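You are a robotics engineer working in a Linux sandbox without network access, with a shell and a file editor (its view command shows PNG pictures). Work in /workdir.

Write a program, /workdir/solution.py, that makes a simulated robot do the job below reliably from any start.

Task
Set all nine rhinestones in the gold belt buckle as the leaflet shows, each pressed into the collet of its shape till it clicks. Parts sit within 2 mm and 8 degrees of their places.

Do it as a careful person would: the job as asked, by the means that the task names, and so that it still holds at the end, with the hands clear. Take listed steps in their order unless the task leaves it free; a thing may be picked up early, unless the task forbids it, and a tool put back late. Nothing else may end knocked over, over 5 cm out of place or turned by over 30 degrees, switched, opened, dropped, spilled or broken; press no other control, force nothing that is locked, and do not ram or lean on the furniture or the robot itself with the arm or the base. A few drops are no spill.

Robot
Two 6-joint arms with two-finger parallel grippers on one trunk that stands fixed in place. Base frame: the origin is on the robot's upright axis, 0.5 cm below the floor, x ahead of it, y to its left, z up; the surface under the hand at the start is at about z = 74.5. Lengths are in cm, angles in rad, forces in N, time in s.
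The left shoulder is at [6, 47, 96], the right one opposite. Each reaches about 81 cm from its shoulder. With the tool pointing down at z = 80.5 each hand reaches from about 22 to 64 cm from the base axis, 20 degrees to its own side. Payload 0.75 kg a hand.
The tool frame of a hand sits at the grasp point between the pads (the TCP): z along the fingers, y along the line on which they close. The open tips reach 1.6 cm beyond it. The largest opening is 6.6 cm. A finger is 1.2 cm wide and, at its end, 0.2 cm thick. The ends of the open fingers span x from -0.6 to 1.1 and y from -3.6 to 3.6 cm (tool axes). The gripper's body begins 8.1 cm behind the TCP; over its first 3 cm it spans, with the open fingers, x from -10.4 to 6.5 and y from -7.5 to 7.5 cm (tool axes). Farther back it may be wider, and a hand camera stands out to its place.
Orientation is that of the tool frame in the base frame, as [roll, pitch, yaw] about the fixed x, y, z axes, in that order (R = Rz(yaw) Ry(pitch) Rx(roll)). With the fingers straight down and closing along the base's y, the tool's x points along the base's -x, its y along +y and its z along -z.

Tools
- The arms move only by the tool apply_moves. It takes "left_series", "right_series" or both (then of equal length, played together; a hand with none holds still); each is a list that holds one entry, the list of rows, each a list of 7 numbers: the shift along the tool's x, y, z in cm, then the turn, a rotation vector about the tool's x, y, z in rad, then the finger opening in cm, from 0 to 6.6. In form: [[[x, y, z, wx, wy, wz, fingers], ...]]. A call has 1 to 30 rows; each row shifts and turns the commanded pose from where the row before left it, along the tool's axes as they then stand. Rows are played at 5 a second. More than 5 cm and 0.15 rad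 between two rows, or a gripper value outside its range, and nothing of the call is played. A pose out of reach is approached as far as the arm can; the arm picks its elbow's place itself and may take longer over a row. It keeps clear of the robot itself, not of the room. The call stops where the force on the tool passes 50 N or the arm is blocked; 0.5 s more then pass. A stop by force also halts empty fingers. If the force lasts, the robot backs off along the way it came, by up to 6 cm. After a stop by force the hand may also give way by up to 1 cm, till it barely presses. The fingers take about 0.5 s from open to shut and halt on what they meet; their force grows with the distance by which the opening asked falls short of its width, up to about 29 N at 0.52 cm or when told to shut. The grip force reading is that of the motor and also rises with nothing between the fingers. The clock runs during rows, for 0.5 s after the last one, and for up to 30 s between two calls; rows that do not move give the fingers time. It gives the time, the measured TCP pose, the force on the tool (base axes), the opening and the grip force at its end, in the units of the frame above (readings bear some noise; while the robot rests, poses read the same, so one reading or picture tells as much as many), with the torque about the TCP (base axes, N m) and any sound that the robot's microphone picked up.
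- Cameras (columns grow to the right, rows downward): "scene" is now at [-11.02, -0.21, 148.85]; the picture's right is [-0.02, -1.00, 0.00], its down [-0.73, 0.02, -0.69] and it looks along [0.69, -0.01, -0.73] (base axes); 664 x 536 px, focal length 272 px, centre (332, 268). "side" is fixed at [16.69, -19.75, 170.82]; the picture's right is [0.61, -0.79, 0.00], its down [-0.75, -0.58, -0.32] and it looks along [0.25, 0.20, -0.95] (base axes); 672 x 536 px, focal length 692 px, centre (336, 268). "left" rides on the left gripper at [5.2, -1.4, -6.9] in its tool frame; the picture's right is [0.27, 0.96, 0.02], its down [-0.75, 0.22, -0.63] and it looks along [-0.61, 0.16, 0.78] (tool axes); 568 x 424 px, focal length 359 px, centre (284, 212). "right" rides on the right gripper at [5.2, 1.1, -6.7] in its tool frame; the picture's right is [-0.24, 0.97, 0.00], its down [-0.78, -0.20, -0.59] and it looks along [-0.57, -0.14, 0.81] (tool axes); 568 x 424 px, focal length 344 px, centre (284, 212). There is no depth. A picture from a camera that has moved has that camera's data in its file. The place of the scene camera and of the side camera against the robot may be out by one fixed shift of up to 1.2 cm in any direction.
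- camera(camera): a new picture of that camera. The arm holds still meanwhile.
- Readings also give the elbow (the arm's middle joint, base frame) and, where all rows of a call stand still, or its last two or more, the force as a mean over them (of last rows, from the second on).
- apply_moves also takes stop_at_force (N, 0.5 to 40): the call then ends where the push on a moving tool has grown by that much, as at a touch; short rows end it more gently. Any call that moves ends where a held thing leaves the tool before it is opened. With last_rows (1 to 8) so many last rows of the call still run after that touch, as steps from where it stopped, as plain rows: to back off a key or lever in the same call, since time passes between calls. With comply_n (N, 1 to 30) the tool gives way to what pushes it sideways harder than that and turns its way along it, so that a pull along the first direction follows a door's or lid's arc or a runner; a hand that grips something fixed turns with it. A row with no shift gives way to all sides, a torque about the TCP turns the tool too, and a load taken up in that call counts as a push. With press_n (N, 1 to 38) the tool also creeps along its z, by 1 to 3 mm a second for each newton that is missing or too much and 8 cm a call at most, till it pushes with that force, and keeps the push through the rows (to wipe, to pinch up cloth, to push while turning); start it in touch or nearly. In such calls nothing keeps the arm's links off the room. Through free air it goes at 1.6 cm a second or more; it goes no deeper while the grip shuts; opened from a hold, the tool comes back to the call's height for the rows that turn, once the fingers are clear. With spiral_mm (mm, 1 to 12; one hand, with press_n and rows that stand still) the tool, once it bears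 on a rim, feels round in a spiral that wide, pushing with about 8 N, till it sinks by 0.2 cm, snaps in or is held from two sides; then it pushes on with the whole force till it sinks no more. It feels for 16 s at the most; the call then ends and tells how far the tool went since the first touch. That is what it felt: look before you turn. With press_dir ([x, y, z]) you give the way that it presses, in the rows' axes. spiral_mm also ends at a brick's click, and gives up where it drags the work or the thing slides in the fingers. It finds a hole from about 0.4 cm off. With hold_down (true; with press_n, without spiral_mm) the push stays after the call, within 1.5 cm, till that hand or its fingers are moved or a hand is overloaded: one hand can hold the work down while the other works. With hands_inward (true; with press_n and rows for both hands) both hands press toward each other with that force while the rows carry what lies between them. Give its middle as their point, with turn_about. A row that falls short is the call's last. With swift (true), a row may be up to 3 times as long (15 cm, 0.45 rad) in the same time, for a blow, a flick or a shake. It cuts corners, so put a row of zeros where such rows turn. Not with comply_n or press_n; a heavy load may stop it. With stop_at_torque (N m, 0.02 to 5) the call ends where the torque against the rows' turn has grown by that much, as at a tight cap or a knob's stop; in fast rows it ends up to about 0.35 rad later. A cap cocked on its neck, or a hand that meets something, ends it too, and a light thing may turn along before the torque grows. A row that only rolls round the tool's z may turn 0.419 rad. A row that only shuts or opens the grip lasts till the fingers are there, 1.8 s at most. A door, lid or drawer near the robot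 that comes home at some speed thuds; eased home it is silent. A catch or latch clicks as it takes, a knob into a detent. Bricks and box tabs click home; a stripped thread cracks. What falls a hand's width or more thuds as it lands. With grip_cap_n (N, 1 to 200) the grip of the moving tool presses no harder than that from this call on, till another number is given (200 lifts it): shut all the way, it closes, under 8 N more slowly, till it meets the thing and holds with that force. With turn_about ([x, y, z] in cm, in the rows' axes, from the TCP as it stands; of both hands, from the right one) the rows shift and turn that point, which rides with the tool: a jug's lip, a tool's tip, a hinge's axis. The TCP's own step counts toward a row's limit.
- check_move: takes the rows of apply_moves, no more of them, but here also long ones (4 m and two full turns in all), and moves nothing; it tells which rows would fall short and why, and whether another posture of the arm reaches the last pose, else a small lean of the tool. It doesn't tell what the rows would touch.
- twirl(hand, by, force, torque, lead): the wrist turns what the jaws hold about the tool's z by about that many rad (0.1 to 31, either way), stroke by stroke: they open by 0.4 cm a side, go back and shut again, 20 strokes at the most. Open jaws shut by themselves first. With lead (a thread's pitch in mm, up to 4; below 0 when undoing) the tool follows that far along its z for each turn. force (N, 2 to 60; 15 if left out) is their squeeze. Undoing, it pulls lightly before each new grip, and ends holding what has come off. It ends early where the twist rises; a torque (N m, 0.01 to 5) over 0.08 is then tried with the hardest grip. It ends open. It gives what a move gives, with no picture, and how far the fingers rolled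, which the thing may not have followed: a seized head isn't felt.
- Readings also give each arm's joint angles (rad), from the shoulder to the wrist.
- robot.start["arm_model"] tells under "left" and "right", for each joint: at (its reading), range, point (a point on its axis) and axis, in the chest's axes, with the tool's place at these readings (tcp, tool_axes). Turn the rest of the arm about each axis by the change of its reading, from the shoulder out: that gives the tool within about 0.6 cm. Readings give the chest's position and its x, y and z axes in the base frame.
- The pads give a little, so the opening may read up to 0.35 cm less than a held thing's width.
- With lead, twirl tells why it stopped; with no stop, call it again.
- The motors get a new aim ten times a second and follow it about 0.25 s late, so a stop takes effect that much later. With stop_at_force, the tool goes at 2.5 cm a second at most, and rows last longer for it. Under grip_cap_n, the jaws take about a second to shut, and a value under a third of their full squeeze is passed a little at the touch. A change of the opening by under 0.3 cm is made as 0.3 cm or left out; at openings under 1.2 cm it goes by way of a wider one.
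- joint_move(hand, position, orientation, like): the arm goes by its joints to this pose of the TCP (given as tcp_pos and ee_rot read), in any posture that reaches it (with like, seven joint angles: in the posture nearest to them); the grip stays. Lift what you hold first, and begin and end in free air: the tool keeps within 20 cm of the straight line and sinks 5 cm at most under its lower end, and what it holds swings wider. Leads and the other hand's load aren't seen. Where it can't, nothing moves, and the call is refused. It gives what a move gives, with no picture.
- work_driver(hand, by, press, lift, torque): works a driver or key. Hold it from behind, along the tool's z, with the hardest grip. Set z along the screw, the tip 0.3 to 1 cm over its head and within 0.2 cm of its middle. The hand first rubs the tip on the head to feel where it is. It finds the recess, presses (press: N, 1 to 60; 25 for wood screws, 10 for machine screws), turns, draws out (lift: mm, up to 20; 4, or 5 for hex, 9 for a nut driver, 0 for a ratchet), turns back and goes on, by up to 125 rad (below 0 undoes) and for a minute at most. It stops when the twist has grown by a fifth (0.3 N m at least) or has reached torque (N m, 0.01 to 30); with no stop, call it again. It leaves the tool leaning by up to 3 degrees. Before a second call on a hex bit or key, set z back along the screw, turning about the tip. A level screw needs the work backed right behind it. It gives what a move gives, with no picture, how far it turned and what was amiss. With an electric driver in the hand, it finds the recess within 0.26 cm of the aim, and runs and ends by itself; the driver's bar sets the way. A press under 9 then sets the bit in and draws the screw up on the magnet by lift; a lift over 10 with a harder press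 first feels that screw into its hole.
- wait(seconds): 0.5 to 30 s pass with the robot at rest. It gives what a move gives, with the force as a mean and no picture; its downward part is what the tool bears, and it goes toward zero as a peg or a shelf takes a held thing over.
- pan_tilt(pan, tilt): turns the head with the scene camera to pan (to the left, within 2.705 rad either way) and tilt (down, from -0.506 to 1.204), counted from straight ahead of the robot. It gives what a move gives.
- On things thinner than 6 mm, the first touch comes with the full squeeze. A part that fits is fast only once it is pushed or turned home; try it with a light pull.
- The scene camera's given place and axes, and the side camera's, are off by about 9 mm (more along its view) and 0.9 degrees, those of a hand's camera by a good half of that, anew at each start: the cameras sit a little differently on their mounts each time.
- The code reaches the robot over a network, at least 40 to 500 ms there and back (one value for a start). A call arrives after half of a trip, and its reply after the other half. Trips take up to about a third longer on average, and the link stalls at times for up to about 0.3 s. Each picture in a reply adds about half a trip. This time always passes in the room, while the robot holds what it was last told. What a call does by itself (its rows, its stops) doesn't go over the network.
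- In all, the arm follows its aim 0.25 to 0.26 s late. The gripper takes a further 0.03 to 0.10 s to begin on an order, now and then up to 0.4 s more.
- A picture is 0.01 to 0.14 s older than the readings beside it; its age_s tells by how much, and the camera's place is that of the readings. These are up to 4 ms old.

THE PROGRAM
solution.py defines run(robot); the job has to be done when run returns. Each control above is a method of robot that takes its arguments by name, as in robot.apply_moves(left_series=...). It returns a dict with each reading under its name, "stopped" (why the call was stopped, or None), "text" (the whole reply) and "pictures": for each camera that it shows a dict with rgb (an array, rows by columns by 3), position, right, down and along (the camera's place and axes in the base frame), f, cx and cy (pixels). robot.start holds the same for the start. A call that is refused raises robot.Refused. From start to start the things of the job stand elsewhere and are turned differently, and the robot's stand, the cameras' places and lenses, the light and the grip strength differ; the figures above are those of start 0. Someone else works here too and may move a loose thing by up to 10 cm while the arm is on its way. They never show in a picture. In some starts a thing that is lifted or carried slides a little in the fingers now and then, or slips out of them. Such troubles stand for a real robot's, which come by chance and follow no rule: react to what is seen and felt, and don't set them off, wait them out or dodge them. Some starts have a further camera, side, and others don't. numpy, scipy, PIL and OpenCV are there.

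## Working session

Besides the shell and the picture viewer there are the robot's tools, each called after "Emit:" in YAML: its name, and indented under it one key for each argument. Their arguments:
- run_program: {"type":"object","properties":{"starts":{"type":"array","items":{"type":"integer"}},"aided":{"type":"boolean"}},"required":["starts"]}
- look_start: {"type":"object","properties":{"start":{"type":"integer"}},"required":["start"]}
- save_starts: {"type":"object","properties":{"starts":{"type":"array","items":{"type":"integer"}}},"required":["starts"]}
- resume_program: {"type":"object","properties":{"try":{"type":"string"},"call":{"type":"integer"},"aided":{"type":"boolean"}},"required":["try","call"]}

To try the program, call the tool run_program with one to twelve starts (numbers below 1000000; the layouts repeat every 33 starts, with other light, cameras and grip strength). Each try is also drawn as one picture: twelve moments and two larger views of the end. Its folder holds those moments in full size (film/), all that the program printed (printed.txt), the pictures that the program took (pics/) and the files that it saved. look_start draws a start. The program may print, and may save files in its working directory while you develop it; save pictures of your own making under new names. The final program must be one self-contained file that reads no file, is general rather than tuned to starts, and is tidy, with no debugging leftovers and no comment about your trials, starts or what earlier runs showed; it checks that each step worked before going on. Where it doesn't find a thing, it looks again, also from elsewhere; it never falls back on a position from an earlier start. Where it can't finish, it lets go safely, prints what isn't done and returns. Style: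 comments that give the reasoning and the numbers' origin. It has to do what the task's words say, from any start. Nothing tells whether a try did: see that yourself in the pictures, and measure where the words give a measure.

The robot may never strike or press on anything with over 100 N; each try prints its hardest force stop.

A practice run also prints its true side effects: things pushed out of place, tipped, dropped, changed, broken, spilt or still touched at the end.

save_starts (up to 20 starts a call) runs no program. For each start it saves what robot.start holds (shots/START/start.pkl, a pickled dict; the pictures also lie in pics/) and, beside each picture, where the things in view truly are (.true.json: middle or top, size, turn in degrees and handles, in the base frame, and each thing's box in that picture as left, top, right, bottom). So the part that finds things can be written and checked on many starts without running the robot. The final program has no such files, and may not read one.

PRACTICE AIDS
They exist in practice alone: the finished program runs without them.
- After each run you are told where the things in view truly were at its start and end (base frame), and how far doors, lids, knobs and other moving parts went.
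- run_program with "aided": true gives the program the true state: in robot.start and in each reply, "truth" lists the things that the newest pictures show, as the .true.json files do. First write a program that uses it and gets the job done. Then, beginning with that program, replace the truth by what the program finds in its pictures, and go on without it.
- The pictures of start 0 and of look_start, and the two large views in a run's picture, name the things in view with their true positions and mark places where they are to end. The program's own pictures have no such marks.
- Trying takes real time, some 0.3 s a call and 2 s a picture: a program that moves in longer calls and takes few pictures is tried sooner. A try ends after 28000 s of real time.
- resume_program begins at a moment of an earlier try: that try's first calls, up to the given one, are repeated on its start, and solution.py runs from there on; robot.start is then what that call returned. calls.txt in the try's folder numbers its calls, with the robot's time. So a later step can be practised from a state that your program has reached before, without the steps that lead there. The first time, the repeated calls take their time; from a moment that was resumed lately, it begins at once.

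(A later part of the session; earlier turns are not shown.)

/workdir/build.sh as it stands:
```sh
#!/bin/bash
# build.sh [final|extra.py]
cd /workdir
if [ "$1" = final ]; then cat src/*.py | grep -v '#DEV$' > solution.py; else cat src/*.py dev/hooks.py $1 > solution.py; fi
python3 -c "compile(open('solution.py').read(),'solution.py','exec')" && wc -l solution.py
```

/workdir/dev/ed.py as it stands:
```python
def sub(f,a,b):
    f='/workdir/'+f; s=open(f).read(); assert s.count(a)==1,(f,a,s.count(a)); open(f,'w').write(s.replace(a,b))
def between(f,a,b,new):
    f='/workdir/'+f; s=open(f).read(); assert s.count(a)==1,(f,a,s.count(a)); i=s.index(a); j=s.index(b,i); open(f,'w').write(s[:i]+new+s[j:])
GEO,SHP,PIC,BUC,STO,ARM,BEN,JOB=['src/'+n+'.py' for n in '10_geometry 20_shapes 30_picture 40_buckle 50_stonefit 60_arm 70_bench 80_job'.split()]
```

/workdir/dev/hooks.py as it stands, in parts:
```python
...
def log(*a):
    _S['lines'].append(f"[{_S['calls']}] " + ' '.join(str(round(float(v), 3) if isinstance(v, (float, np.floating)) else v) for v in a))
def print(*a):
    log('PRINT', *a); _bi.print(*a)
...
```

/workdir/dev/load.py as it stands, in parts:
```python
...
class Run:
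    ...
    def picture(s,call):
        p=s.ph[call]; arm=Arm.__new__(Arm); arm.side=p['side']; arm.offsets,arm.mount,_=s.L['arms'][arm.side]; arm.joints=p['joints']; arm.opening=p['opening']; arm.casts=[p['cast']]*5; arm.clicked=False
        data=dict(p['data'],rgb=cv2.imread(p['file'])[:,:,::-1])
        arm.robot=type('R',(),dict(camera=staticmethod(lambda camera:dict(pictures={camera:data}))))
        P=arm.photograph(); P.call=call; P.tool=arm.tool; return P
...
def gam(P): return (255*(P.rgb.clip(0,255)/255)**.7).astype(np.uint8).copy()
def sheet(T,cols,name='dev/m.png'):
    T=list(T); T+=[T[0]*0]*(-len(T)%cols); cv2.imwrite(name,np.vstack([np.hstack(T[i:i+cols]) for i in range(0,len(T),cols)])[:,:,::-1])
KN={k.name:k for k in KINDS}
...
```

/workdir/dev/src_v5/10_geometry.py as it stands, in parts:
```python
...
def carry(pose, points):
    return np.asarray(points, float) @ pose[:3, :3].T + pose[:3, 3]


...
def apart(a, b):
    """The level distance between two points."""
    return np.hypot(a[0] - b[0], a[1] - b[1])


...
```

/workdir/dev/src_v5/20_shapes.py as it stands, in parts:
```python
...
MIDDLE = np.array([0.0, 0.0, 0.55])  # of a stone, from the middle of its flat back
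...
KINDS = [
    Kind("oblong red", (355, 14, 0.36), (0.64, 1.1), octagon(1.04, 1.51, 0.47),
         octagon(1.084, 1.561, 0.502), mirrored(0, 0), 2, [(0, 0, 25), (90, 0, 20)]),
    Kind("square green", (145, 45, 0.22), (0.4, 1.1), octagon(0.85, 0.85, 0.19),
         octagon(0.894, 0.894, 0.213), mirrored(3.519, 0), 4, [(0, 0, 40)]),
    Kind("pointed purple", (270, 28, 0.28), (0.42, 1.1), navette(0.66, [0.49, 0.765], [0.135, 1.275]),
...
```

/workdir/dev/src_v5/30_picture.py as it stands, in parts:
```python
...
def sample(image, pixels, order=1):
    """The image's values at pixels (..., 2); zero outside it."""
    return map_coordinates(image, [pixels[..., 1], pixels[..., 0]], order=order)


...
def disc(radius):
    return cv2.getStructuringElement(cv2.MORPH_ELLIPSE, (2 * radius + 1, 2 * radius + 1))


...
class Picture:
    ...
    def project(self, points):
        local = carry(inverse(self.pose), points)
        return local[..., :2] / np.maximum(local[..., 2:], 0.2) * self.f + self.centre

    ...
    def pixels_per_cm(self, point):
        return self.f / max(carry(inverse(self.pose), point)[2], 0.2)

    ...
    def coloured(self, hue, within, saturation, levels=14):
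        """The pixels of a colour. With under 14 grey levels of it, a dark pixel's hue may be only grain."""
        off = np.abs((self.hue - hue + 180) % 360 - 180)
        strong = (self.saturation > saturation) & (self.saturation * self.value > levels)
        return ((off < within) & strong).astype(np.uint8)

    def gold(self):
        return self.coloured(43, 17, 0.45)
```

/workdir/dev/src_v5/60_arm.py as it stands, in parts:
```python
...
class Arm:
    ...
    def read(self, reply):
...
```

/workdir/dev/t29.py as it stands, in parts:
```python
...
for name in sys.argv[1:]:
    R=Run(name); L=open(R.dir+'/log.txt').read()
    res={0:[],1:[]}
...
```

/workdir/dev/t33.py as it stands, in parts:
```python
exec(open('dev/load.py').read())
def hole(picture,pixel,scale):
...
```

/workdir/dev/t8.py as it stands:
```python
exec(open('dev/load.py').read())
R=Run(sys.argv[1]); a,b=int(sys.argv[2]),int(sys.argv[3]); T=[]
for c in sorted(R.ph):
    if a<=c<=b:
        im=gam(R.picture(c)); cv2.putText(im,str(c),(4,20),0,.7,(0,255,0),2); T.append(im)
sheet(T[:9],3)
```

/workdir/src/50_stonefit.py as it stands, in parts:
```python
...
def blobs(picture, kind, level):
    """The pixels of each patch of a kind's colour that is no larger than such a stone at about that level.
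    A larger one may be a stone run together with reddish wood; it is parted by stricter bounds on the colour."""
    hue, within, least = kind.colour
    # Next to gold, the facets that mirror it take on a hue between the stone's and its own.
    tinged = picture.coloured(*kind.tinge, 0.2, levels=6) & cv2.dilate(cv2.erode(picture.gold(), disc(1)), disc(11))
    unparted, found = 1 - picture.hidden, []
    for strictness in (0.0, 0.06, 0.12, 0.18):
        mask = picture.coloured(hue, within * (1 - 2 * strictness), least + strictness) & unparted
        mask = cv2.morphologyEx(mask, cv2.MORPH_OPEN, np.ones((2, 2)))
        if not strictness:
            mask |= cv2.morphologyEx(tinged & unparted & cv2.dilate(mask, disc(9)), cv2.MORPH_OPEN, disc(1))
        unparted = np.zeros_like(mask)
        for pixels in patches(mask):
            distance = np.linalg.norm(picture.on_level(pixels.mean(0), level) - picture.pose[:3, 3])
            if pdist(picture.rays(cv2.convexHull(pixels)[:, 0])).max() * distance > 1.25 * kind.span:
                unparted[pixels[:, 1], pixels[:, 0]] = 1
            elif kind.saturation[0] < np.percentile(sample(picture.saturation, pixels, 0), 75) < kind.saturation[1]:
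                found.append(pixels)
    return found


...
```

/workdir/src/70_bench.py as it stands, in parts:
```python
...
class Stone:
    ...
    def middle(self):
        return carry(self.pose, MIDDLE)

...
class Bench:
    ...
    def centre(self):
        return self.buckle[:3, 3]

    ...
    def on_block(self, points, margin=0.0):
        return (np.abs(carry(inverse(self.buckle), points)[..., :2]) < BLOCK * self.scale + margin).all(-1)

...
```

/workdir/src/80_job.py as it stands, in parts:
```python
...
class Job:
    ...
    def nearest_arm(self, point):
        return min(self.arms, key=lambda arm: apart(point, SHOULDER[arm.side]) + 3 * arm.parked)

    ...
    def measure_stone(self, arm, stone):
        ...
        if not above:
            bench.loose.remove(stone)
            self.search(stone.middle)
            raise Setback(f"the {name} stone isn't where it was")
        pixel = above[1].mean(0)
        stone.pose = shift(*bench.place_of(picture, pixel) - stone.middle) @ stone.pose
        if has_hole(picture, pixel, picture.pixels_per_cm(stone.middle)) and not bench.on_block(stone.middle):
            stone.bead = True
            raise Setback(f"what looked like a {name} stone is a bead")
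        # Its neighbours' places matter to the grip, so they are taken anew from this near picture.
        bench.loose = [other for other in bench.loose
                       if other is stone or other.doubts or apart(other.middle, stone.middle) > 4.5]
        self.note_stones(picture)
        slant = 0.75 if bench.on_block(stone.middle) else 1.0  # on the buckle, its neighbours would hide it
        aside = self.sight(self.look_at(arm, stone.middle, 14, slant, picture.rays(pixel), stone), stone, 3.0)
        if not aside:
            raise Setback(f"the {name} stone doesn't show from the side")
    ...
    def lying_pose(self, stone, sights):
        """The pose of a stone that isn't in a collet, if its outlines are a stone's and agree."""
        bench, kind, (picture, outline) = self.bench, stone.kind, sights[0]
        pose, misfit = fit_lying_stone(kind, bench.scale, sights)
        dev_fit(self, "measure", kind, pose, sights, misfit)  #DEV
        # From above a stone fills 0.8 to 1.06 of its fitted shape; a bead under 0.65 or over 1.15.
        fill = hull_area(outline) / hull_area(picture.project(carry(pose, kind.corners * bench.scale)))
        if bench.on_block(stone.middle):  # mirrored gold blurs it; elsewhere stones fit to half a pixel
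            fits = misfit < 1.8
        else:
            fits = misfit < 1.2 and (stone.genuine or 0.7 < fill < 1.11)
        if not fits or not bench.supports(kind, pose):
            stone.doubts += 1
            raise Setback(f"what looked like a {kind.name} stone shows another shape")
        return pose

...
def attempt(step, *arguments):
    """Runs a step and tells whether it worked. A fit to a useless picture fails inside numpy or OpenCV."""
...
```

View /workdir/dev/m.png

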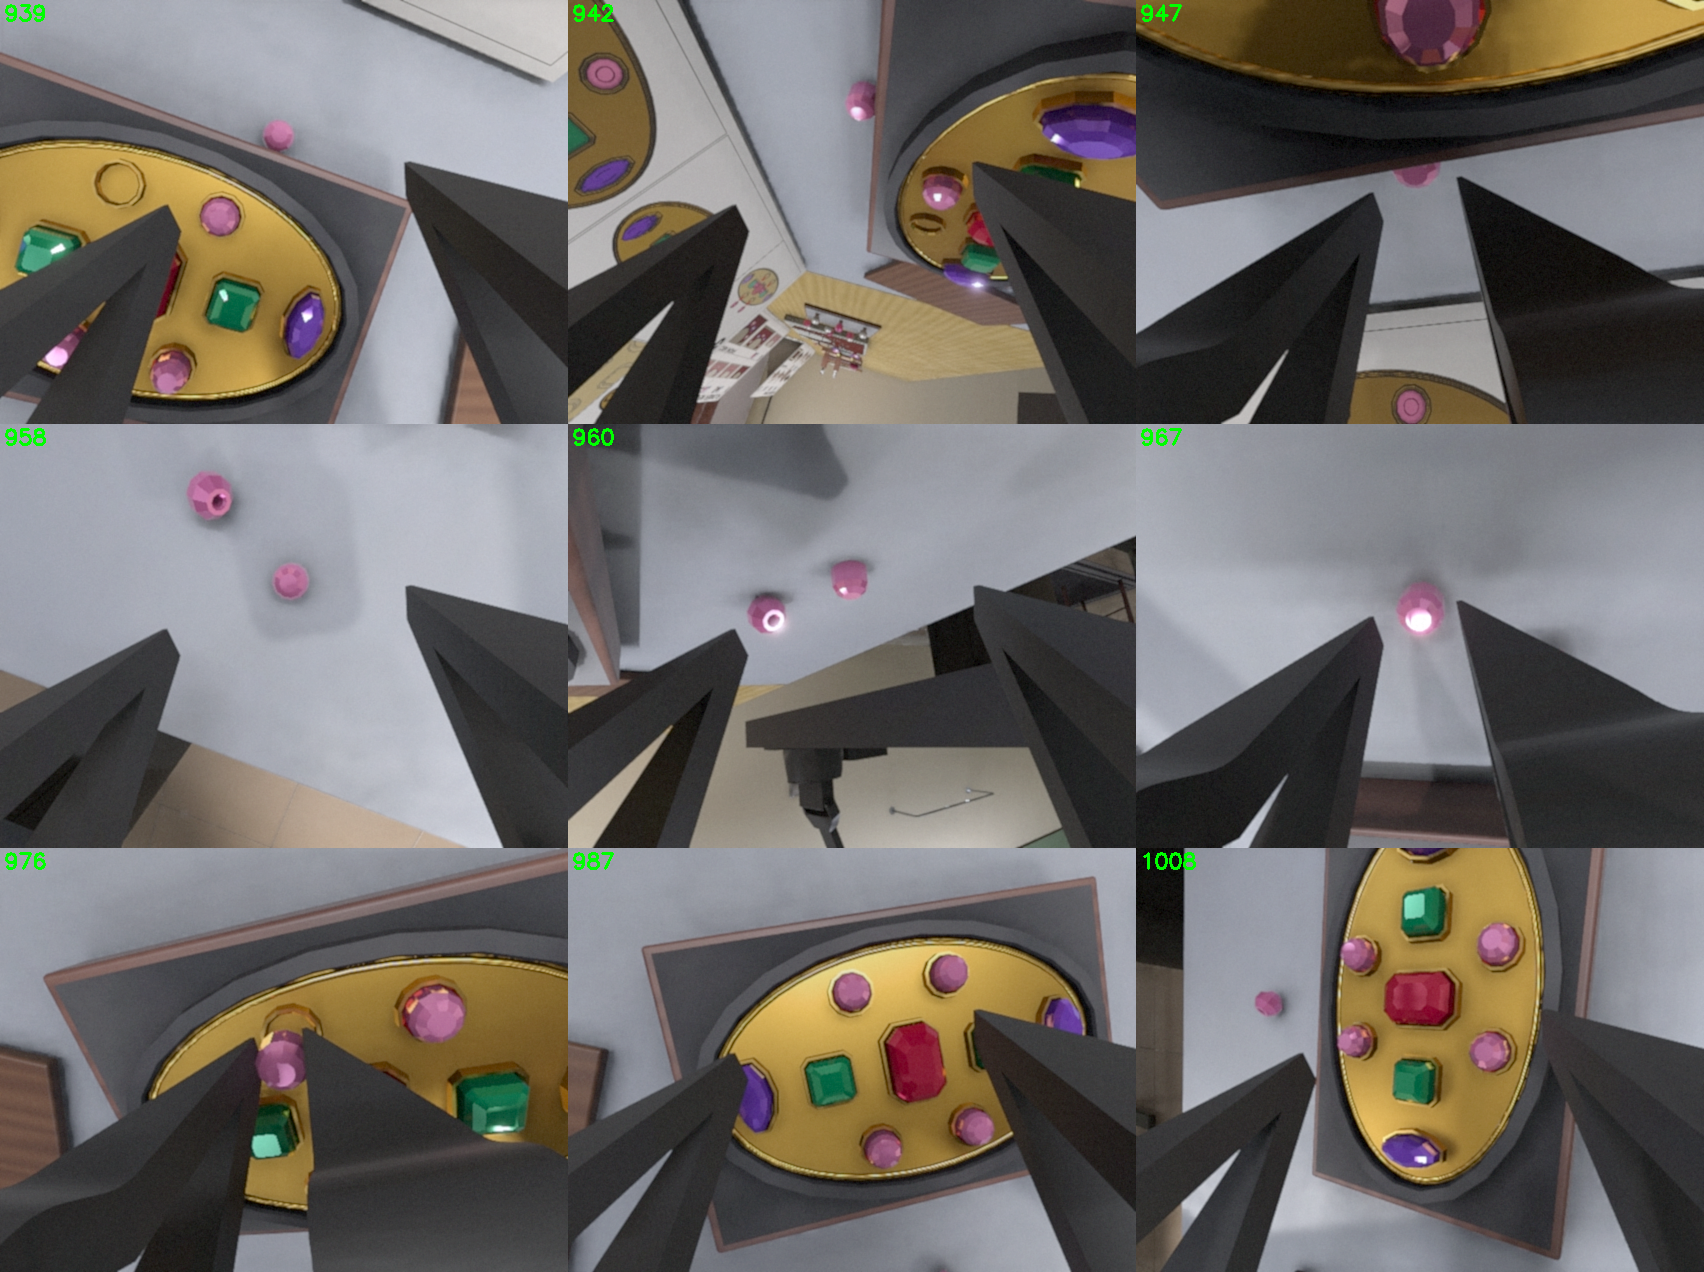

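```bash
cd /workdir && cat > dev/x_beads.py <<'E'
_survey = Job.survey
def _first(self, *a):
    if a: return _survey(self, *a)
    _survey(self, (36, 18, 0, -18, -36))
    b = self.bench
    for stone in [s for s in b.loose if s.middle[1] - b.centre[1] < -30.5]:
        for k in range(2):
            if stone in b.loose:
                log('== look', stone.kind.name, stone.middle, apart(stone.middle, b.centre))
                attempt(self.measure_stone, self.nearest_arm(stone.middle), stone)
Job.survey = _first
E
./build.sh dev/x_beads.py
```

```text
1841 solution.py
```

Emit:
run_program:
  starts: [33,68,78,81,36,99]

```text
start 33: the program ran to its end; ended at 1175 s after 535 calls; force stops 0; side effects: none; picture: runs/028_start33/film.png
truly, at the start (base frame, cm): 
truly, at the end (base frame, cm): oblong red rhinestone middle [49.3, -13.0, 77.9], turned 91.0 degrees; square green rhinestone middle [49.3, -16.7, 77.9], turned 1.0 degrees; square green rhinestone middle [49.2, -9.3, 77.9], turned -89.0 degrees; pointed purple rhinestone middle [49.4, -19.9, 77.9], turned -89.0 degrees; pointed purple rhinestone middle [49.1, -6.2, 77.9], turned -89.0 degrees; round pink rhinestone middle [45.8, -11.0, 77.9], turned -146.0 degrees; round pink rhinestone middle [45.9, -15.2, 77.9], turned 152.0 degrees; round pink rhinestone middle [52.7, -15.0, 77.9], turned -113.0 degrees; round pink rhinestone middle [52.6, -10.9, 77.9], turned 32.0 degrees; faceted pink bead middle [36.0, -51.3, 76.1], turned -73.0 degrees; gold spacer bead middle [40.5, -49.9, 75.8], turned -73.0 degrees; round cream bead middle [37.4, -55.9, 76.0], turned -73.0 degrees; red barrel bead middle [44.9, -48.6, 76.5], turned -73.0 degrees; bead board middle [41.2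, -52.2, 74.9], turned -73.0 degrees; gold spacer bead middle [41.8, -54.5, 75.8], turned -73.0 degrees; faceted blue bead middle [46.3, -53.2, 76.1], turned -73.0 degrees
Setback: what looked like a round pink stone is a bead
Setback: what looked like a round pink stone is a bead
Setback: the round pink stone isn't where it was

start 68: the program ran to its end; ended at 1232 s after 540 calls; force stops 0; side effects: none; picture: runs/028_start68/film.png
truly, at the start (base frame, cm): oblong red rhinestone middle [33.7, 21.4, 74.9], turned 145.0 degrees; square green rhinestone middle [34.8, 7.7, 73.9], turned -116.0 degrees; square green rhinestone middle [50.9, -15.7, 73.9], turned -164.0 degrees; pointed purple rhinestone middle [33.6, -2.9, 73.9], turned 86.0 degrees; pointed purple rhinestone middle [29.6, 12.1, 73.9], turned 128.0 degrees; round pink rhinestone middle [27.3, 2.2, 73.9], turned 28.0 degrees; round pink rhinestone middle [53.1, -3.2, 73.9], turned -72.0 degrees; round pink rhinestone middle [38.1, -21.5, 74.9], turned 85.0 degrees; round pink rhinestone middle [24.1, -3.3, 73.9], turned -168.0 degrees; stone board middle [40.3, 17.3, 73.8], turned -108.0 degrees; stone board middle [30.3, -20.3, 73.8], turned -127.0 degrees; gold belt buckle middle [43.3, 0.2, 76.1], turned -102.0 degrees; faceted pink bead middle [31.9, -36.3, 75.0], turned -72.0 degrees; red barrel bead middle [41.1, -33.4, 75.2], turned -72.0 degrees; gold spacer bead middle [36.5, -34.9, 74.7], turned -72.0 degrees
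truly, at the end (base frame, cm): oblong red rhinestone middle [43.3, 0.1, 76.6], turned 77.0 degrees; square green rhinestone middle [44.1, 3.7, 76.6], turned -103.0 degrees; square green rhinestone middle [42.5, -3.4, 76.6], turned 167.0 degrees; pointed purple rhinestone middle [44.8, 6.7, 76.6], turned 77.0 degrees; pointed purple rhinestone middle [41.8, -6.4, 76.6], turned -103.0 degrees; round pink rhinestone middle [40.5, 2.9, 76.6], turned -163.0 degrees; round pink rhinestone middle [39.6, -1.1, 76.6], turned -102.0 degrees; round pink rhinestone middle [47.0, 1.4, 76.6], turned -164.0 degrees; round pink rhinestone middle [46.1, -2.6, 76.6], turned 19.0 degrees; round cream bead middle [33.5, -41.1, 74.9], turned -72.0 degrees; bare gold stem middle [29.0, -56.1, 82.8], turned -102.0 degrees; faceted pink bead middle [31.9, -36.3, 75.0], turned -72.0 degrees; gold spacer bead middle [38.1, -39.6, 74.7], turned -72.0 degrees; gold spacer bead middle [36.5, -34.9, 74.7], turned -72.0 degrees; bead board middle [37.3, -37.2, 73.8], turned -72.0 degrees; faceted blue bead middle [42.6, -38.2, 75.0], turned -72.0 degrees
Setback: what looked like a oblong red stone is a bead
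Setback: what looked like a oblong red stone is a bead
Setback: what looked like a round pink stone is a bead
Setback: what looked like a round pink stone is a bead
Setback: the round pink stone doesn't show from the side
Setback: the round pink stone doesn't show from the side
Setback: the round pink stone doesn't show from the side
Setback: the round pink stone doesn't show from the side
Setback: the round pink stone doesn't show from the side

start 78: the program ran to its end; ended at 1139 s after 516 calls; force stops 0; side effects: none; picture: runs/028_start78/film.png
truly, at the start (base frame, cm): oblong red rhinestone middle [40.2, -0.2, 75.7], turned 103.0 degrees; square green rhinestone middle [26.5, -11.9, 74.8], turned 119.0 degrees; square green rhinestone middle [29.2, -7.1, 74.8], turned -30.0 degrees; pointed purple rhinestone middle [52.5, -18.0, 74.8], turned 124.0 degrees; pointed purple rhinestone middle [35.7, 6.3, 75.7], turned 112.0 degrees; round pink rhinestone middle [27.7, 1.2, 74.8], turned 120.0 degrees; round pink rhinestone middle [48.3, -31.0, 74.8], turned -42.0 degrees; round pink rhinestone middle [23.5, -42.1, 74.8], turned 99.0 degrees; round pink rhinestone middle [29.0, -24.8, 74.8], turned 112.0 degrees; stone board middle [40.9, 2.7, 74.6], turned -92.0 degrees; stone board middle [36.1, -34.4, 74.6], turned -93.0 degrees; gold belt buckle middle [41.1, -17.4, 76.9], turned -101.0 degrees; faceted pink bead middle [32.9, -48.8, 75.9], turned -140.0 degrees; round cream bead middle [28.9, -52.1, 75.8], turned -140.0 degrees; gold spacer bead middle [36.1, -52.6, 75.6], turned -140.0 degrees; bead board middle [34.1, -54.3, 74.6], turned -140.0 degrees
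truly, at the end (base frame, cm): oblong red rhinestone middle [41.2, -17.3, 77.5], turned 80.0 degrees; square green rhinestone middle [41.8, -13.8, 77.5], turned 170.0 degrees; square green rhinestone middle [40.5, -20.9, 77.5], turned 80.0 degrees; pointed purple rhinestone middle [42.3, -10.7, 77.5], turned 80.0 degrees; pointed purple rhinestone middle [40.0, -24.0, 77.5], turned 80.0 degrees; round pink rhinestone middle [37.6, -18.8, 77.5], turned -71.0 degrees; round pink rhinestone middle [44.8, -15.9, 77.5], turned -10.0 degrees; round pink rhinestone middle [44.1, -19.9, 77.5], turned -101.0 degrees; round pink rhinestone middle [38.3, -14.8, 77.5], turned 20.0 degrees; faceted pink bead middle [32.9, -48.8, 75.9], turned -140.0 degrees; round cream bead middle [28.9, -52.1, 75.8], turned -140.0 degrees; gold spacer bead middle [36.1, -52.6, 75.6], turned -140.0 degrees; stone board middle [36.1, -34.4, 74.6], turned -93.0 degrees; gold spacer bead middle [32.1, -55.9, 75.6], turned -140.0 degrees; bead board middle [34.1, -54.3, 74.6], turned -140.0 degrees; red barrel bead middle [39.3, -56.4, 76.1], turned -140.0 degrees
Setback: what looked like a round pink stone is a bead
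Setback: the round pink stone isn't where it was
Setback: what looked like a oblong red stone is a bead
Setback: what looked like a oblong red stone is a bead

start 81: the program ran to its end; ended at 1444 s after 604 calls; force stops 0; side effects: none; picture: runs/028_start81/film.png
truly, at the start (base frame, cm): oblong red rhinestone middle [35.6, -3.1, 75.3], turned -35.0 degrees; square green rhinestone middle [30.0, -22.6, 75.3], turned 152.0 degrees; square green rhinestone middle [34.2, 12.1, 75.3], turned 162.0 degrees; pointed purple rhinestone middle [37.0, -20.0, 75.3], turned 39.0 degrees; pointed purple rhinestone middle [33.2, -9.0, 75.3], turned -7.0 degrees; round pink rhinestone middle [68.5, 16.2, 75.3], turned 12.0 degrees; round pink rhinestone middle [51.8, 1.9, 75.3], turned 11.0 degrees; round pink rhinestone middle [42.9, -22.4, 75.3], turned -161.0 degrees; round pink rhinestone middle [55.5, -27.0, 75.3], turned 88.0 degrees; stone board middle [49.6, -33.6, 75.3], turned -103.0 degrees; stone board middle [46.8, 8.9, 75.3], turned -88.0 degrees; faceted pink bead middle [49.1, -47.7, 76.5], turned -134.0 degrees; round cream bead middle [45.5, -51.5, 76.4], turned -134.0 degrees; gold belt buckle middle [49.5, -10.0, 77.6], turned -88.0 degrees; gold spacer bead middle [52.7, -51.2, 76.2], turned -134.0 degrees; bead board middle [50.9, -53.0, 75.2], turned -134.0 degrees
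truly, at the end (base frame, cm): oblong red rhinestone middle [49.5, -10.0, 78.2], turned -87.0 degrees; square green rhinestone middle [49.6, -13.7, 78.2], turned 2.0 degrees; square green rhinestone middle [49.3, -6.3, 78.2], turned 92.0 degrees; pointed purple rhinestone middle [49.8, -16.9, 78.2], turned -89.0 degrees; pointed purple rhinestone middle [49.2, -3.1, 78.2], turned 92.0 degrees; round pink rhinestone middle [52.8, -7.7, 78.2], turned -28.0 degrees; round pink rhinestone middle [46.0, -8.0, 78.2], turned 35.0 degrees; round pink rhinestone middle [46.2, -12.2, 78.2], turned 123.0 degrees; round pink rhinestone middle [53.0, -11.9, 78.2], turned 30.0 degrees; round cream bead middle [45.5, -51.5, 76.4], turned -134.0 degrees; faceted pink bead middle [49.1, -47.7, 76.5], turned -134.0 degrees; stone board middle [49.6, -33.6, 75.3], turned -103.0 degrees; gold spacer bead middle [49.1, -54.9, 76.2], turned -134.0 degrees; gold spacer bead middle [52.7, -51.2, 76.2], turned -134.0 degrees; bead board middle [50.9, -53.0, 75.2], turned -134.0 degrees; cream pearl stud middle [55.5, 51.1, 77.0], turned -85.0 degrees
Setback: what looked like a oblong red stone is a bead
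Setback: what looked like a oblong red stone is a bead
Setback: what looked like a round pink stone is a bead
Setback: the round pink stone isn't where it was

start 36: the program ran to its end; ended at 1353 s after 587 calls; force stops 1, the hardest at 50 N; side effects: none; picture: runs/028_start36/film.png
truly, at the start (base frame, cm): oblong red rhinestone middle [39.9, 11.7, 73.8], turned -74.0 degrees; square green rhinestone middle [62.7, -21.3, 73.8], turned -163.0 degrees; square green rhinestone middle [37.5, -6.1, 73.8], turned -159.0 degrees; pointed purple rhinestone middle [60.1, 0.5, 73.8], turned -18.0 degrees; pointed purple rhinestone middle [41.5, 6.2, 73.8], turned 17.0 degrees; round pink rhinestone middle [37.4, 0.2, 73.8], turned 1.0 degrees; round pink rhinestone middle [53.5, -12.9, 74.9], turned -164.0 degrees; round pink rhinestone middle [44.7, -26.2, 73.8], turned -158.0 degrees; round pink rhinestone middle [31.2, -5.6, 73.8], turned -30.0 degrees; gold belt buckle middle [50.3, 2.1, 75.9], turned -84.0 degrees; stone board middle [55.0, -15.0, 73.7], turned -84.0 degrees; stone board middle [50.7, 19.9, 73.7], turned -95.0 degrees; faceted pink bead middle [43.8, -38.7, 74.9], turned -130.0 degrees; round cream bead middle [40.5, -42.5, 74.8], turned -130.0 degrees; gold spacer bead middle [47.5, -41.8, 74.6], turned -130.0 degrees; bead board middle [45.9, -43.7, 73.7], turned -130.0 degrees
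truly, at the end (base frame, cm): oblong red rhinestone middle [50.4, 2.2, 76.5], turned -84.0 degrees; square green rhinestone middle [50.0, 5.7, 76.5], turned 7.0 degrees; square green rhinestone middle [50.8, -1.4, 76.5], turned -83.0 degrees; pointed purple rhinestone middle [51.1, -4.4, 76.5], turned -83.0 degrees; pointed purple rhinestone middle [49.6, 8.8, 76.5], turned -83.0 degrees; round pink rhinestone middle [53.4, 4.6, 76.5], turned 119.0 degrees; round pink rhinestone middle [47.4, -0.2, 76.5], turned 156.0 degrees; round pink rhinestone middle [53.9, 0.6, 76.5], turned -101.0 degrees; round pink rhinestone middle [46.9, 3.8, 76.5], turned 97.0 degrees; round cream bead middle [40.5, -42.5, 74.8], turned -130.0 degrees; faceted pink bead middle [43.8, -38.7, 74.9], turned -130.0 degrees; gold spacer bead middle [44.2, -45.6, 74.6], turned -130.0 degrees; gold spacer bead middle [47.5, -41.8, 74.6], turned -130.0 degrees; bead board middle [45.9, -43.7, 73.7], turned -130.0 degrees; faceted blue bead middle [47.9, -48.7, 74.9], turned -130.0 degrees; red barrel bead middle [51.2, -44.9, 75.2], turned -130.0 degrees
Setback: what looked like a round pink stone is a bead
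Setback: what looked like a round pink stone is a bead
Setback: the round pink stone isn't where it was

start 99: the program ran to its end; ended at 1169 s after 516 calls; force stops 0; side effects: none; picture: runs/028_start99/film.png
truly, at the start (base frame, cm): 
truly, at the end (base frame, cm): oblong red rhinestone middle [49.3, -13.0, 77.9], turned 91.0 degrees; square green rhinestone middle [49.4, -16.7, 77.9], turned 91.0 degrees; square green rhinestone middle [49.2, -9.3, 77.9], turned -89.0 degrees; pointed purple rhinestone middle [49.5, -19.8, 77.9], turned 91.0 degrees; pointed purple rhinestone middle [49.1, -6.1, 77.9], turned -89.0 degrees; round pink rhinestone middle [45.9, -11.0, 77.9], turned -148.0 degrees; round pink rhinestone middle [46.0, -15.2, 77.9], turned -179.0 degrees; round pink rhinestone middle [52.7, -15.0, 77.9], turned -89.0 degrees; round pink rhinestone middle [52.6, -10.8, 77.9], turned 34.0 degrees; faceted pink bead middle [36.0, -51.3, 76.1], turned -73.0 degrees; gold spacer bead middle [40.5, -49.9, 75.8], turned -73.0 degrees; round cream bead middle [37.4, -55.9, 76.0], turned -73.0 degrees; red barrel bead middle [44.9, -48.6, 76.5], turned -73.0 degrees; bead board middle [41.2, -52.2, 74.9], turned -73.0 degrees; gold spacer bead middle [41.8, -54.5, 75.8], turned -73.0 degrees; faceted blue bead middle [46.3, -53.2, 76.1], turned -73.0 degrees
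Setback: what looked like a round pink stone is a bead
Setback: what looked like a round pink stone is a bead
Setback: what looked like a oblong red stone is a bead
Setback: what looked like a oblong red stone is a bead
Setback: the round pink stone doesn't show from the side
```

```bash
cd /workdir && grep -B1 -E "from the side" <(grep -E "==|PRINT" runs/028_start68/log.txt) | cut -c1-130; grep -B1 -E "from the side" <(grep -E "==|PRINT" runs/028_start99/log.txt) | cut -c1-130
cat > dev/t34.py <<'E'
exec(open('dev/load.py').read())
import re
T=[]
for name in sys.argv[1:]:
    R=Run(name)
    for l in open(R.dir+'/log.txt'):
        if 'from the side' in l:
            c=int(re.match(r'\[(\d+)',l)[1]); P=R.picture(c); im=gam(P); cv2.putText(im,f'{name} {c}',(4,20),0,.7,(0,255,0),2)
            for k,col in zip(KINDS,[(255,0,0),(0,255,0),(0,0,255),(255,255,255)]):
                for px in blobs(P,k,R.buckle[2,3]-1.8): cv2.polylines(im,[cv2.convexHull(px)],True,col,1)
            T.append(im)
sheet(T[:9],3)
E
rm -f dev/m.png; python3 dev/t34.py 028_start68 028_start99
```

```text
[353] == advance round pink [39.754 -0.703 76.653] t 808.9
[357] PRINT Setback: the round pink stone doesn't show from the side
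[357] == advance round pink [39.826 -0.734 76.523] t 814.8
[361] PRINT Setback: the round pink stone doesn't show from the side
--
[404] == advance round pink [40.609  3.348 76.71 ] t 924.2
[408] PRINT Setback: the round pink stone doesn't show from the side
[408] == advance round pink [40.628  3.404 76.523] t 930.2
[412] PRINT Setback: the round pink stone doesn't show from the side
[412] == advance round pink [40.709  3.4   76.523] t 938.4
[416] PRINT Setback: the round pink stone doesn't show from the side
[410] == advance round pink [ 45.775 -15.088  78.074] t 942.2
[414] PRINT Setback: the round pink stone doesn't show from the side
```

View /workdir/dev/m.png

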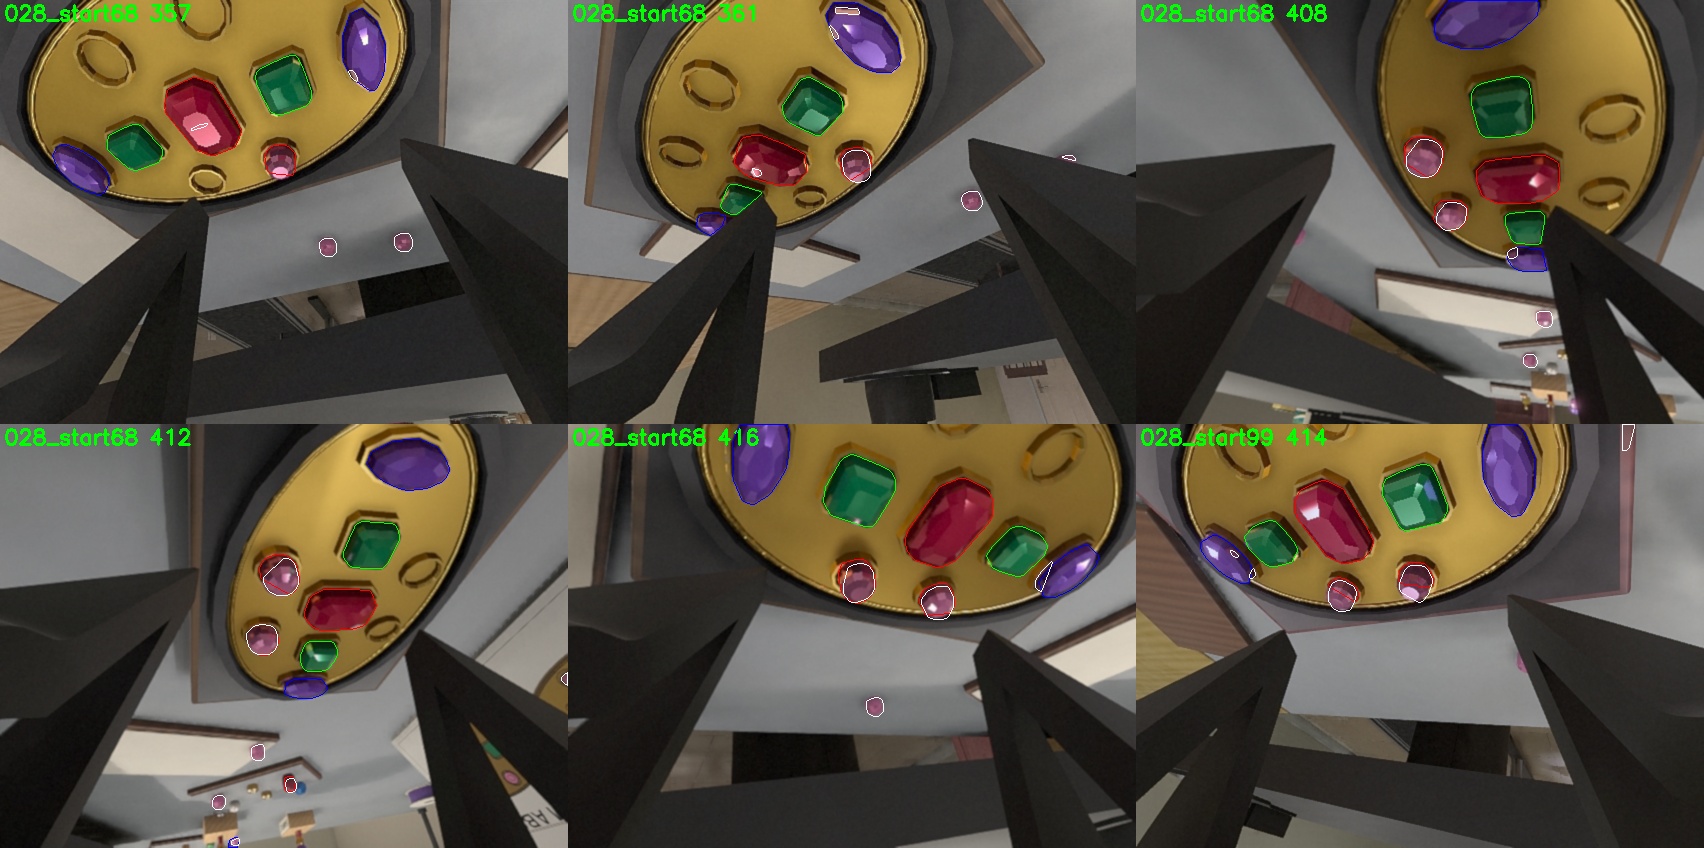

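```bash
cd /workdir && cat > dev/t35.py <<'E'
exec(open('dev/load.py').read())
import re
for k in KINDS: k.keep=k.saturation; k.saturation=(0,2)
def stat(P,k,m):
    e=P.project(m); s=P.pixels_per_cm(m)
    f=[px for px in blobs(P,k,m[2]) if np.linalg.norm(px.mean(0)-e)/s<0.9 and len(px)>0.3*k.area*s*s]
    return None if not f else np.percentile(sample(P.saturation,max(f,key=len),0),[25,50,75])
for name in ('028_start68','028_start99'):
    R=Run(name); lines=open(R.dir+'/log.txt').read().split('\n')
    for l in lines:
        if '== advance' in l: m=np.array(re.findall(r'\[([-\d. ]+)\] t',l)[0].split(),float)
        if 'from the side' in l: print(name,l[:6],stat(R.picture(int(re.match(r'\[(\d+)',l)[1])),KINDS[3],m))
S={}
for d in sorted(glob.glob('runs/02[0-8]_*')):
    if not os.path.exists(d+'/log.pkl'): continue
    try: R=Run(d[5:])
    except Exception: continue
    B=Bench(R.buckle,np.eye(4)); B.scale=R.scale
    for f in R.fits:
        k=KN[f['kind']]; m=carry(f['pose'],MIDDLE)
        if f['misfit']>1 or apart(m,B.centre)>32: continue
        for c,o in f['sights']:
            if c in R.ph:
                q=stat(R.picture(c),k,m)
                if q is not None: S.setdefault((k.name,bool(B.on_block(m))),[]).append(q)
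for key in sorted(S):
    a=np.array(S[key]); print(key,len(a),KN[key[0]].keep)
    for j,n in enumerate(('q25','q50','q75')): print('   ',n,np.percentile(a[:,j],[0,1,10,50,90,99,100]).round(2))
E
time python3 dev/t35.py
```

```text
028_start68 [357]  [0.516 0.626 0.738]
028_start68 [361]  [0.521 0.62  0.681]
028_start68 [408]  [0.538 0.57  0.682]
028_start68 [412]  [0.52  0.562 0.683]
028_start68 [416]  [0.543 0.598 0.756]
028_start99 [414]  [0.572 0.627 0.697]
('oblong red', False) 141 (0.64, 1.1)
    q25 [0.6  0.6  0.65 0.72 0.81 0.84 0.85]
    q50 [0.67 0.68 0.75 0.8  0.87 0.97 0.97]
    q75 [0.73 0.74 0.83 0.89 0.96 0.99 0.99]
('oblong red', True) 148 (0.64, 1.1)
    q25 [0.72 0.73 0.76 0.81 0.86 0.88 0.88]
    q50 [0.78 0.79 0.82 0.87 0.93 0.97 0.98]
    q75 [0.84 0.84 0.89 0.94 0.97 0.99 0.99]
('pointed purple', False) 354 (0.42, 1.1)
    q25 [0.44 0.47 0.53 0.58 0.62 0.65 0.7 ]
    q50 [0.55 0.57 0.6  0.65 0.69 0.73 0.77]
    q75 [0.6  0.61 0.64 0.69 0.76 0.8  0.81]
('pointed purple', True) 329 (0.42, 1.1)
    q25 [0.48 0.51 0.55 0.61 0.67 0.71 0.71]
    q50 [0.58 0.59 0.62 0.67 0.73 0.76 0.76]
    q75 [0.63 0.63 0.66 0.71 0.77 0.79 0.85]
('round pink', False) 617 (0.36, 0.68)
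    q25 [0.35 0.37 0.4  0.44 0.48 0.5  0.52]
    q50 [0.42 0.43 0.45 0.49 0.53 0.55 0.58]
    q75 [0.44 0.45 0.48 0.52 0.56 0.59 0.66]
('round pink', True) 532 (0.36, 0.68)
    q25 [0.4  0.41 0.44 0.49 0.53 0.57 0.59]
    q50 [0.44 0.45 0.47 0.52 0.57 0.59 0.61]
    q75 [0.47 0.47 0.49 0.56 0.62 0.66 0.68]
('square green', False) 322 (0.4, 1.1)
    q25 [0.42 0.45 0.52 0.61 0.69 0.78 0.82]
    q50 [0.53 0.57 0.63 0.72 0.82 0.89 0.98]
    q75 [0.62 0.66 0.73 0.83 0.95 0.99 1.  ]
('square green', True) 308 (0.4, 1.1)
    q25 [0.5  0.54 0.6  0.69 0.79 0.86 0.88]
    q50 [0.63 0.64 0.68 0.79 0.92 0.97 0.98]
    q75 [0.68 0.7  0.77 0.86 0.98 0.99 0.99]
real	1m45.011s
user	1m39.979s
sys	0m5.711s
```

```bash
cd /workdir && cat > /tmp/e3.py <<'E'
exec(open('dev/ed.py').read())
sub(STO,'''    # Next to gold, the facets that mirror it take on a hue between the stone's and its own.
    tinged = picture.coloured(*kind.tinge, 0.2, levels=6) & cv2.dilate(cv2.erode(picture.gold(), disc(1)), disc(11))
''','''    # Next to gold, the facets that mirror it take on a hue between the stone's and
    # its own, and the stone's saturation is higher by up to 0.14.
    by_gold = cv2.dilate(cv2.erode(picture.gold(), disc(1)), disc(11))
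    tinged = picture.coloured(*kind.tinge, 0.2, levels=6) & by_gold
''')
sub(STO,'''            elif kind.saturation[0] < np.percentile(sample(picture.saturation, pixels, 0), 75) < kind.saturation[1]:
                found.append(pixels)
''','''                continue
            saturation = np.percentile(sample(picture.saturation, pixels, 0), 75)
            if kind.saturation[0] < saturation < kind.saturation[1] + 0.14 * sample(by_gold, pixels, 0).any():
                found.append(pixels)
''')
sub(JOB,'''f"what looked like a {name} stone is a bead"''','''f"what was taken for the {name} stone is a bead"''')
sub(JOB,'''f"what looked like a {kind.name} stone shows another shape"''','''f"what was taken for the {kind.name} stone shows another shape"''')
E
python3 /tmp/e3.py && ./build.sh && grep -n -B12 -A6 "stopped\|force on the tool" runs/028_start36/log.txt | grep -vE "settle|fit_buckle|lying" | cut -c1-190 | head -50
```

```text
1834 solution.py
213-[255] == advance pointed purple [59.584  0.963 73.887] t 597.4
215-[260] measure pointed purple [59.86  0.39 73.54] tilt 0.0 misfit 0.238
216-[260] direct 103.313 right (6.5625, 0) lean 42.0
217-[260] relay left [(np.float64(23.1), array([ 2.55, -0.67,  0.08, -0.13,  0.6 ,  0.45])), (np.float64(26.5), array([ 2.54, -0.64,  0.15,  0.27,  0.34,  0.78])), (np.float64(50.8), array([
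218-[260] relay right [(np.float64(9.0), array([ 3.75, -0.67, -0.18,  0.28,  0.41,  0.86])), (np.float64(10.3), array([ 0.45,  0.64,  0.23, -0.09,  0.31,  0.86])), (np.float64(9.4), array([ 
225:[271] TEXT stops so far: 1, the hardest at 50 N | stopped in row 1 (right hand): the force on the tool passed its limit at 50 N (the readings are from after the stop); the commanded pose
226-[271] gripped 1.22 1.841 0.477 [0.03  0.242 0.059] [-8.31 -7.56  4.19] [0.694 1.216 0.693 0.168 0.527 0.066]
227-[272] TEXT stops so far: 1, the hardest at 50 N
228-[273] TEXT stops so far: 1, the hardest at 50 N
229-[274] TEXT stops so far: 1, the hardest at 50 N
231-[275] TEXT stops so far: 1, the hardest at 50 N
```

```bash
cd /workdir && awk -F'[][]' '$2>=255 && $2<=290' runs/028_start36/log.txt | grep -vE "fit_buckle|lying|stops so far: 1, the hardest at 50 N$" | cut -c1-260; rm -f dev/m.png; python3 dev/t8.py 028_start36 256 284
```

```text
[255] inspect [ 0.03  -0.031 -0.024  0.006 -0.     0.002]
[255]   shows oblong red (0, 0) 0 20
[255]   shows square green (3.519, 0) 0 20
[255]   shows square green (-3.519, 0) 0 20
[255] == advance pointed purple [59.584  0.963 73.887] t 597.4
[260] measure pointed purple [59.86  0.39 73.54] tilt 0.0 misfit 0.238
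[260] direct 103.313 right (6.5625, 0) lean 42.0
[260] relay left [(np.float64(23.1), array([ 2.55, -0.67,  0.08, -0.13,  0.6 ,  0.45])), (np.float64(26.5), array([ 2.54, -0.64,  0.15,  0.27,  0.34,  0.78])), (np.float64(50.8), array([ 1.7 , -0.64, -0.27,  0.5 ,  0.6 ,  0.46])), (np.float64(18.8), array([-0.
[260] relay right [(np.float64(9.0), array([ 3.75, -0.67, -0.18,  0.28,  0.41,  0.86])), (np.float64(10.3), array([ 0.45,  0.64,  0.23, -0.09,  0.31,  0.86])), (np.float64(9.4), array([ 3.77, -0.67, -0.16,  0.31,  0.45,  0.61])), (np.float64(21.7), array([ 3.6
[264]   settle 0 [ 0.152 -0.1   -0.04 ] [ -2.   5. -12.   8.   6.  -6.] 1.79
[265]   settle 1 [-0.164 -0.067  0.11 ] [  2.  -4.   9.   3. -13.   4.] 1.41
[266]   settle 2 [ 0.1    0.088 -0.045] [  1.  10. -19.   2.   4.   1.] 1.66
[267]   settle 3 [-0.06   0.028 -0.074] [ 1.  5. -9.  2. -0. -0.] 1.76
[269]   settle 0 [-0.141  0.049 -0.004] [ 1.  5. -9.  2. -0. -0.] 1.65
[270]   settle 1 [ 0.081  0.054 -0.073] [  1.   7. -13.  -2.   2.   6.] 1.78
[271] TEXT stops so far: 1, the hardest at 50 N | stopped in row 1 (right hand): the force on the tool passed its limit at 50 N (the readings are from after the stop); the commanded pose is now the measured one
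[271] gripped 1.22 1.841 0.477 [0.03  0.242 0.059] [-8.31 -7.56  4.19] [0.694 1.216 0.693 0.168 0.527 0.066]
[274]   settle 0 [0.645 0.414 1.522] [ 1.  5. -9.  2. -0. -0.] 1.17
[275]   settle 1 [0.109 0.106 0.101] [  2.  22.  -3.  23.  -5. -13.] 1.47
[276]   settle 2 [-0.005  0.023  0.02 ] [  2.  23.  -2.  25.  -1. -14.] 0.92
[277]   touch [0.172 0.049 0.134] 2.5
[279] == advance pointed purple [41.094  6.148 73.887] t 658.2
[285] measure pointed purple [41.13  6.02 73.67] tilt 0.0 misfit 0.165
[285] direct 2.284 left (-6.5625, 0) lean 12.0
[288]   settle 0 [-0.002 -0.216  0.046] [ 1.  1.  2.  2. -6.  2.] 1.24
[289]   settle 1 [-0.043  0.072  0.058] [ 1. -0.  8.  9. -5. -2.] 1.18
[290] before pointed purple [41.07  6.03 73.67] tilt 0.0 misfit 0.263
```

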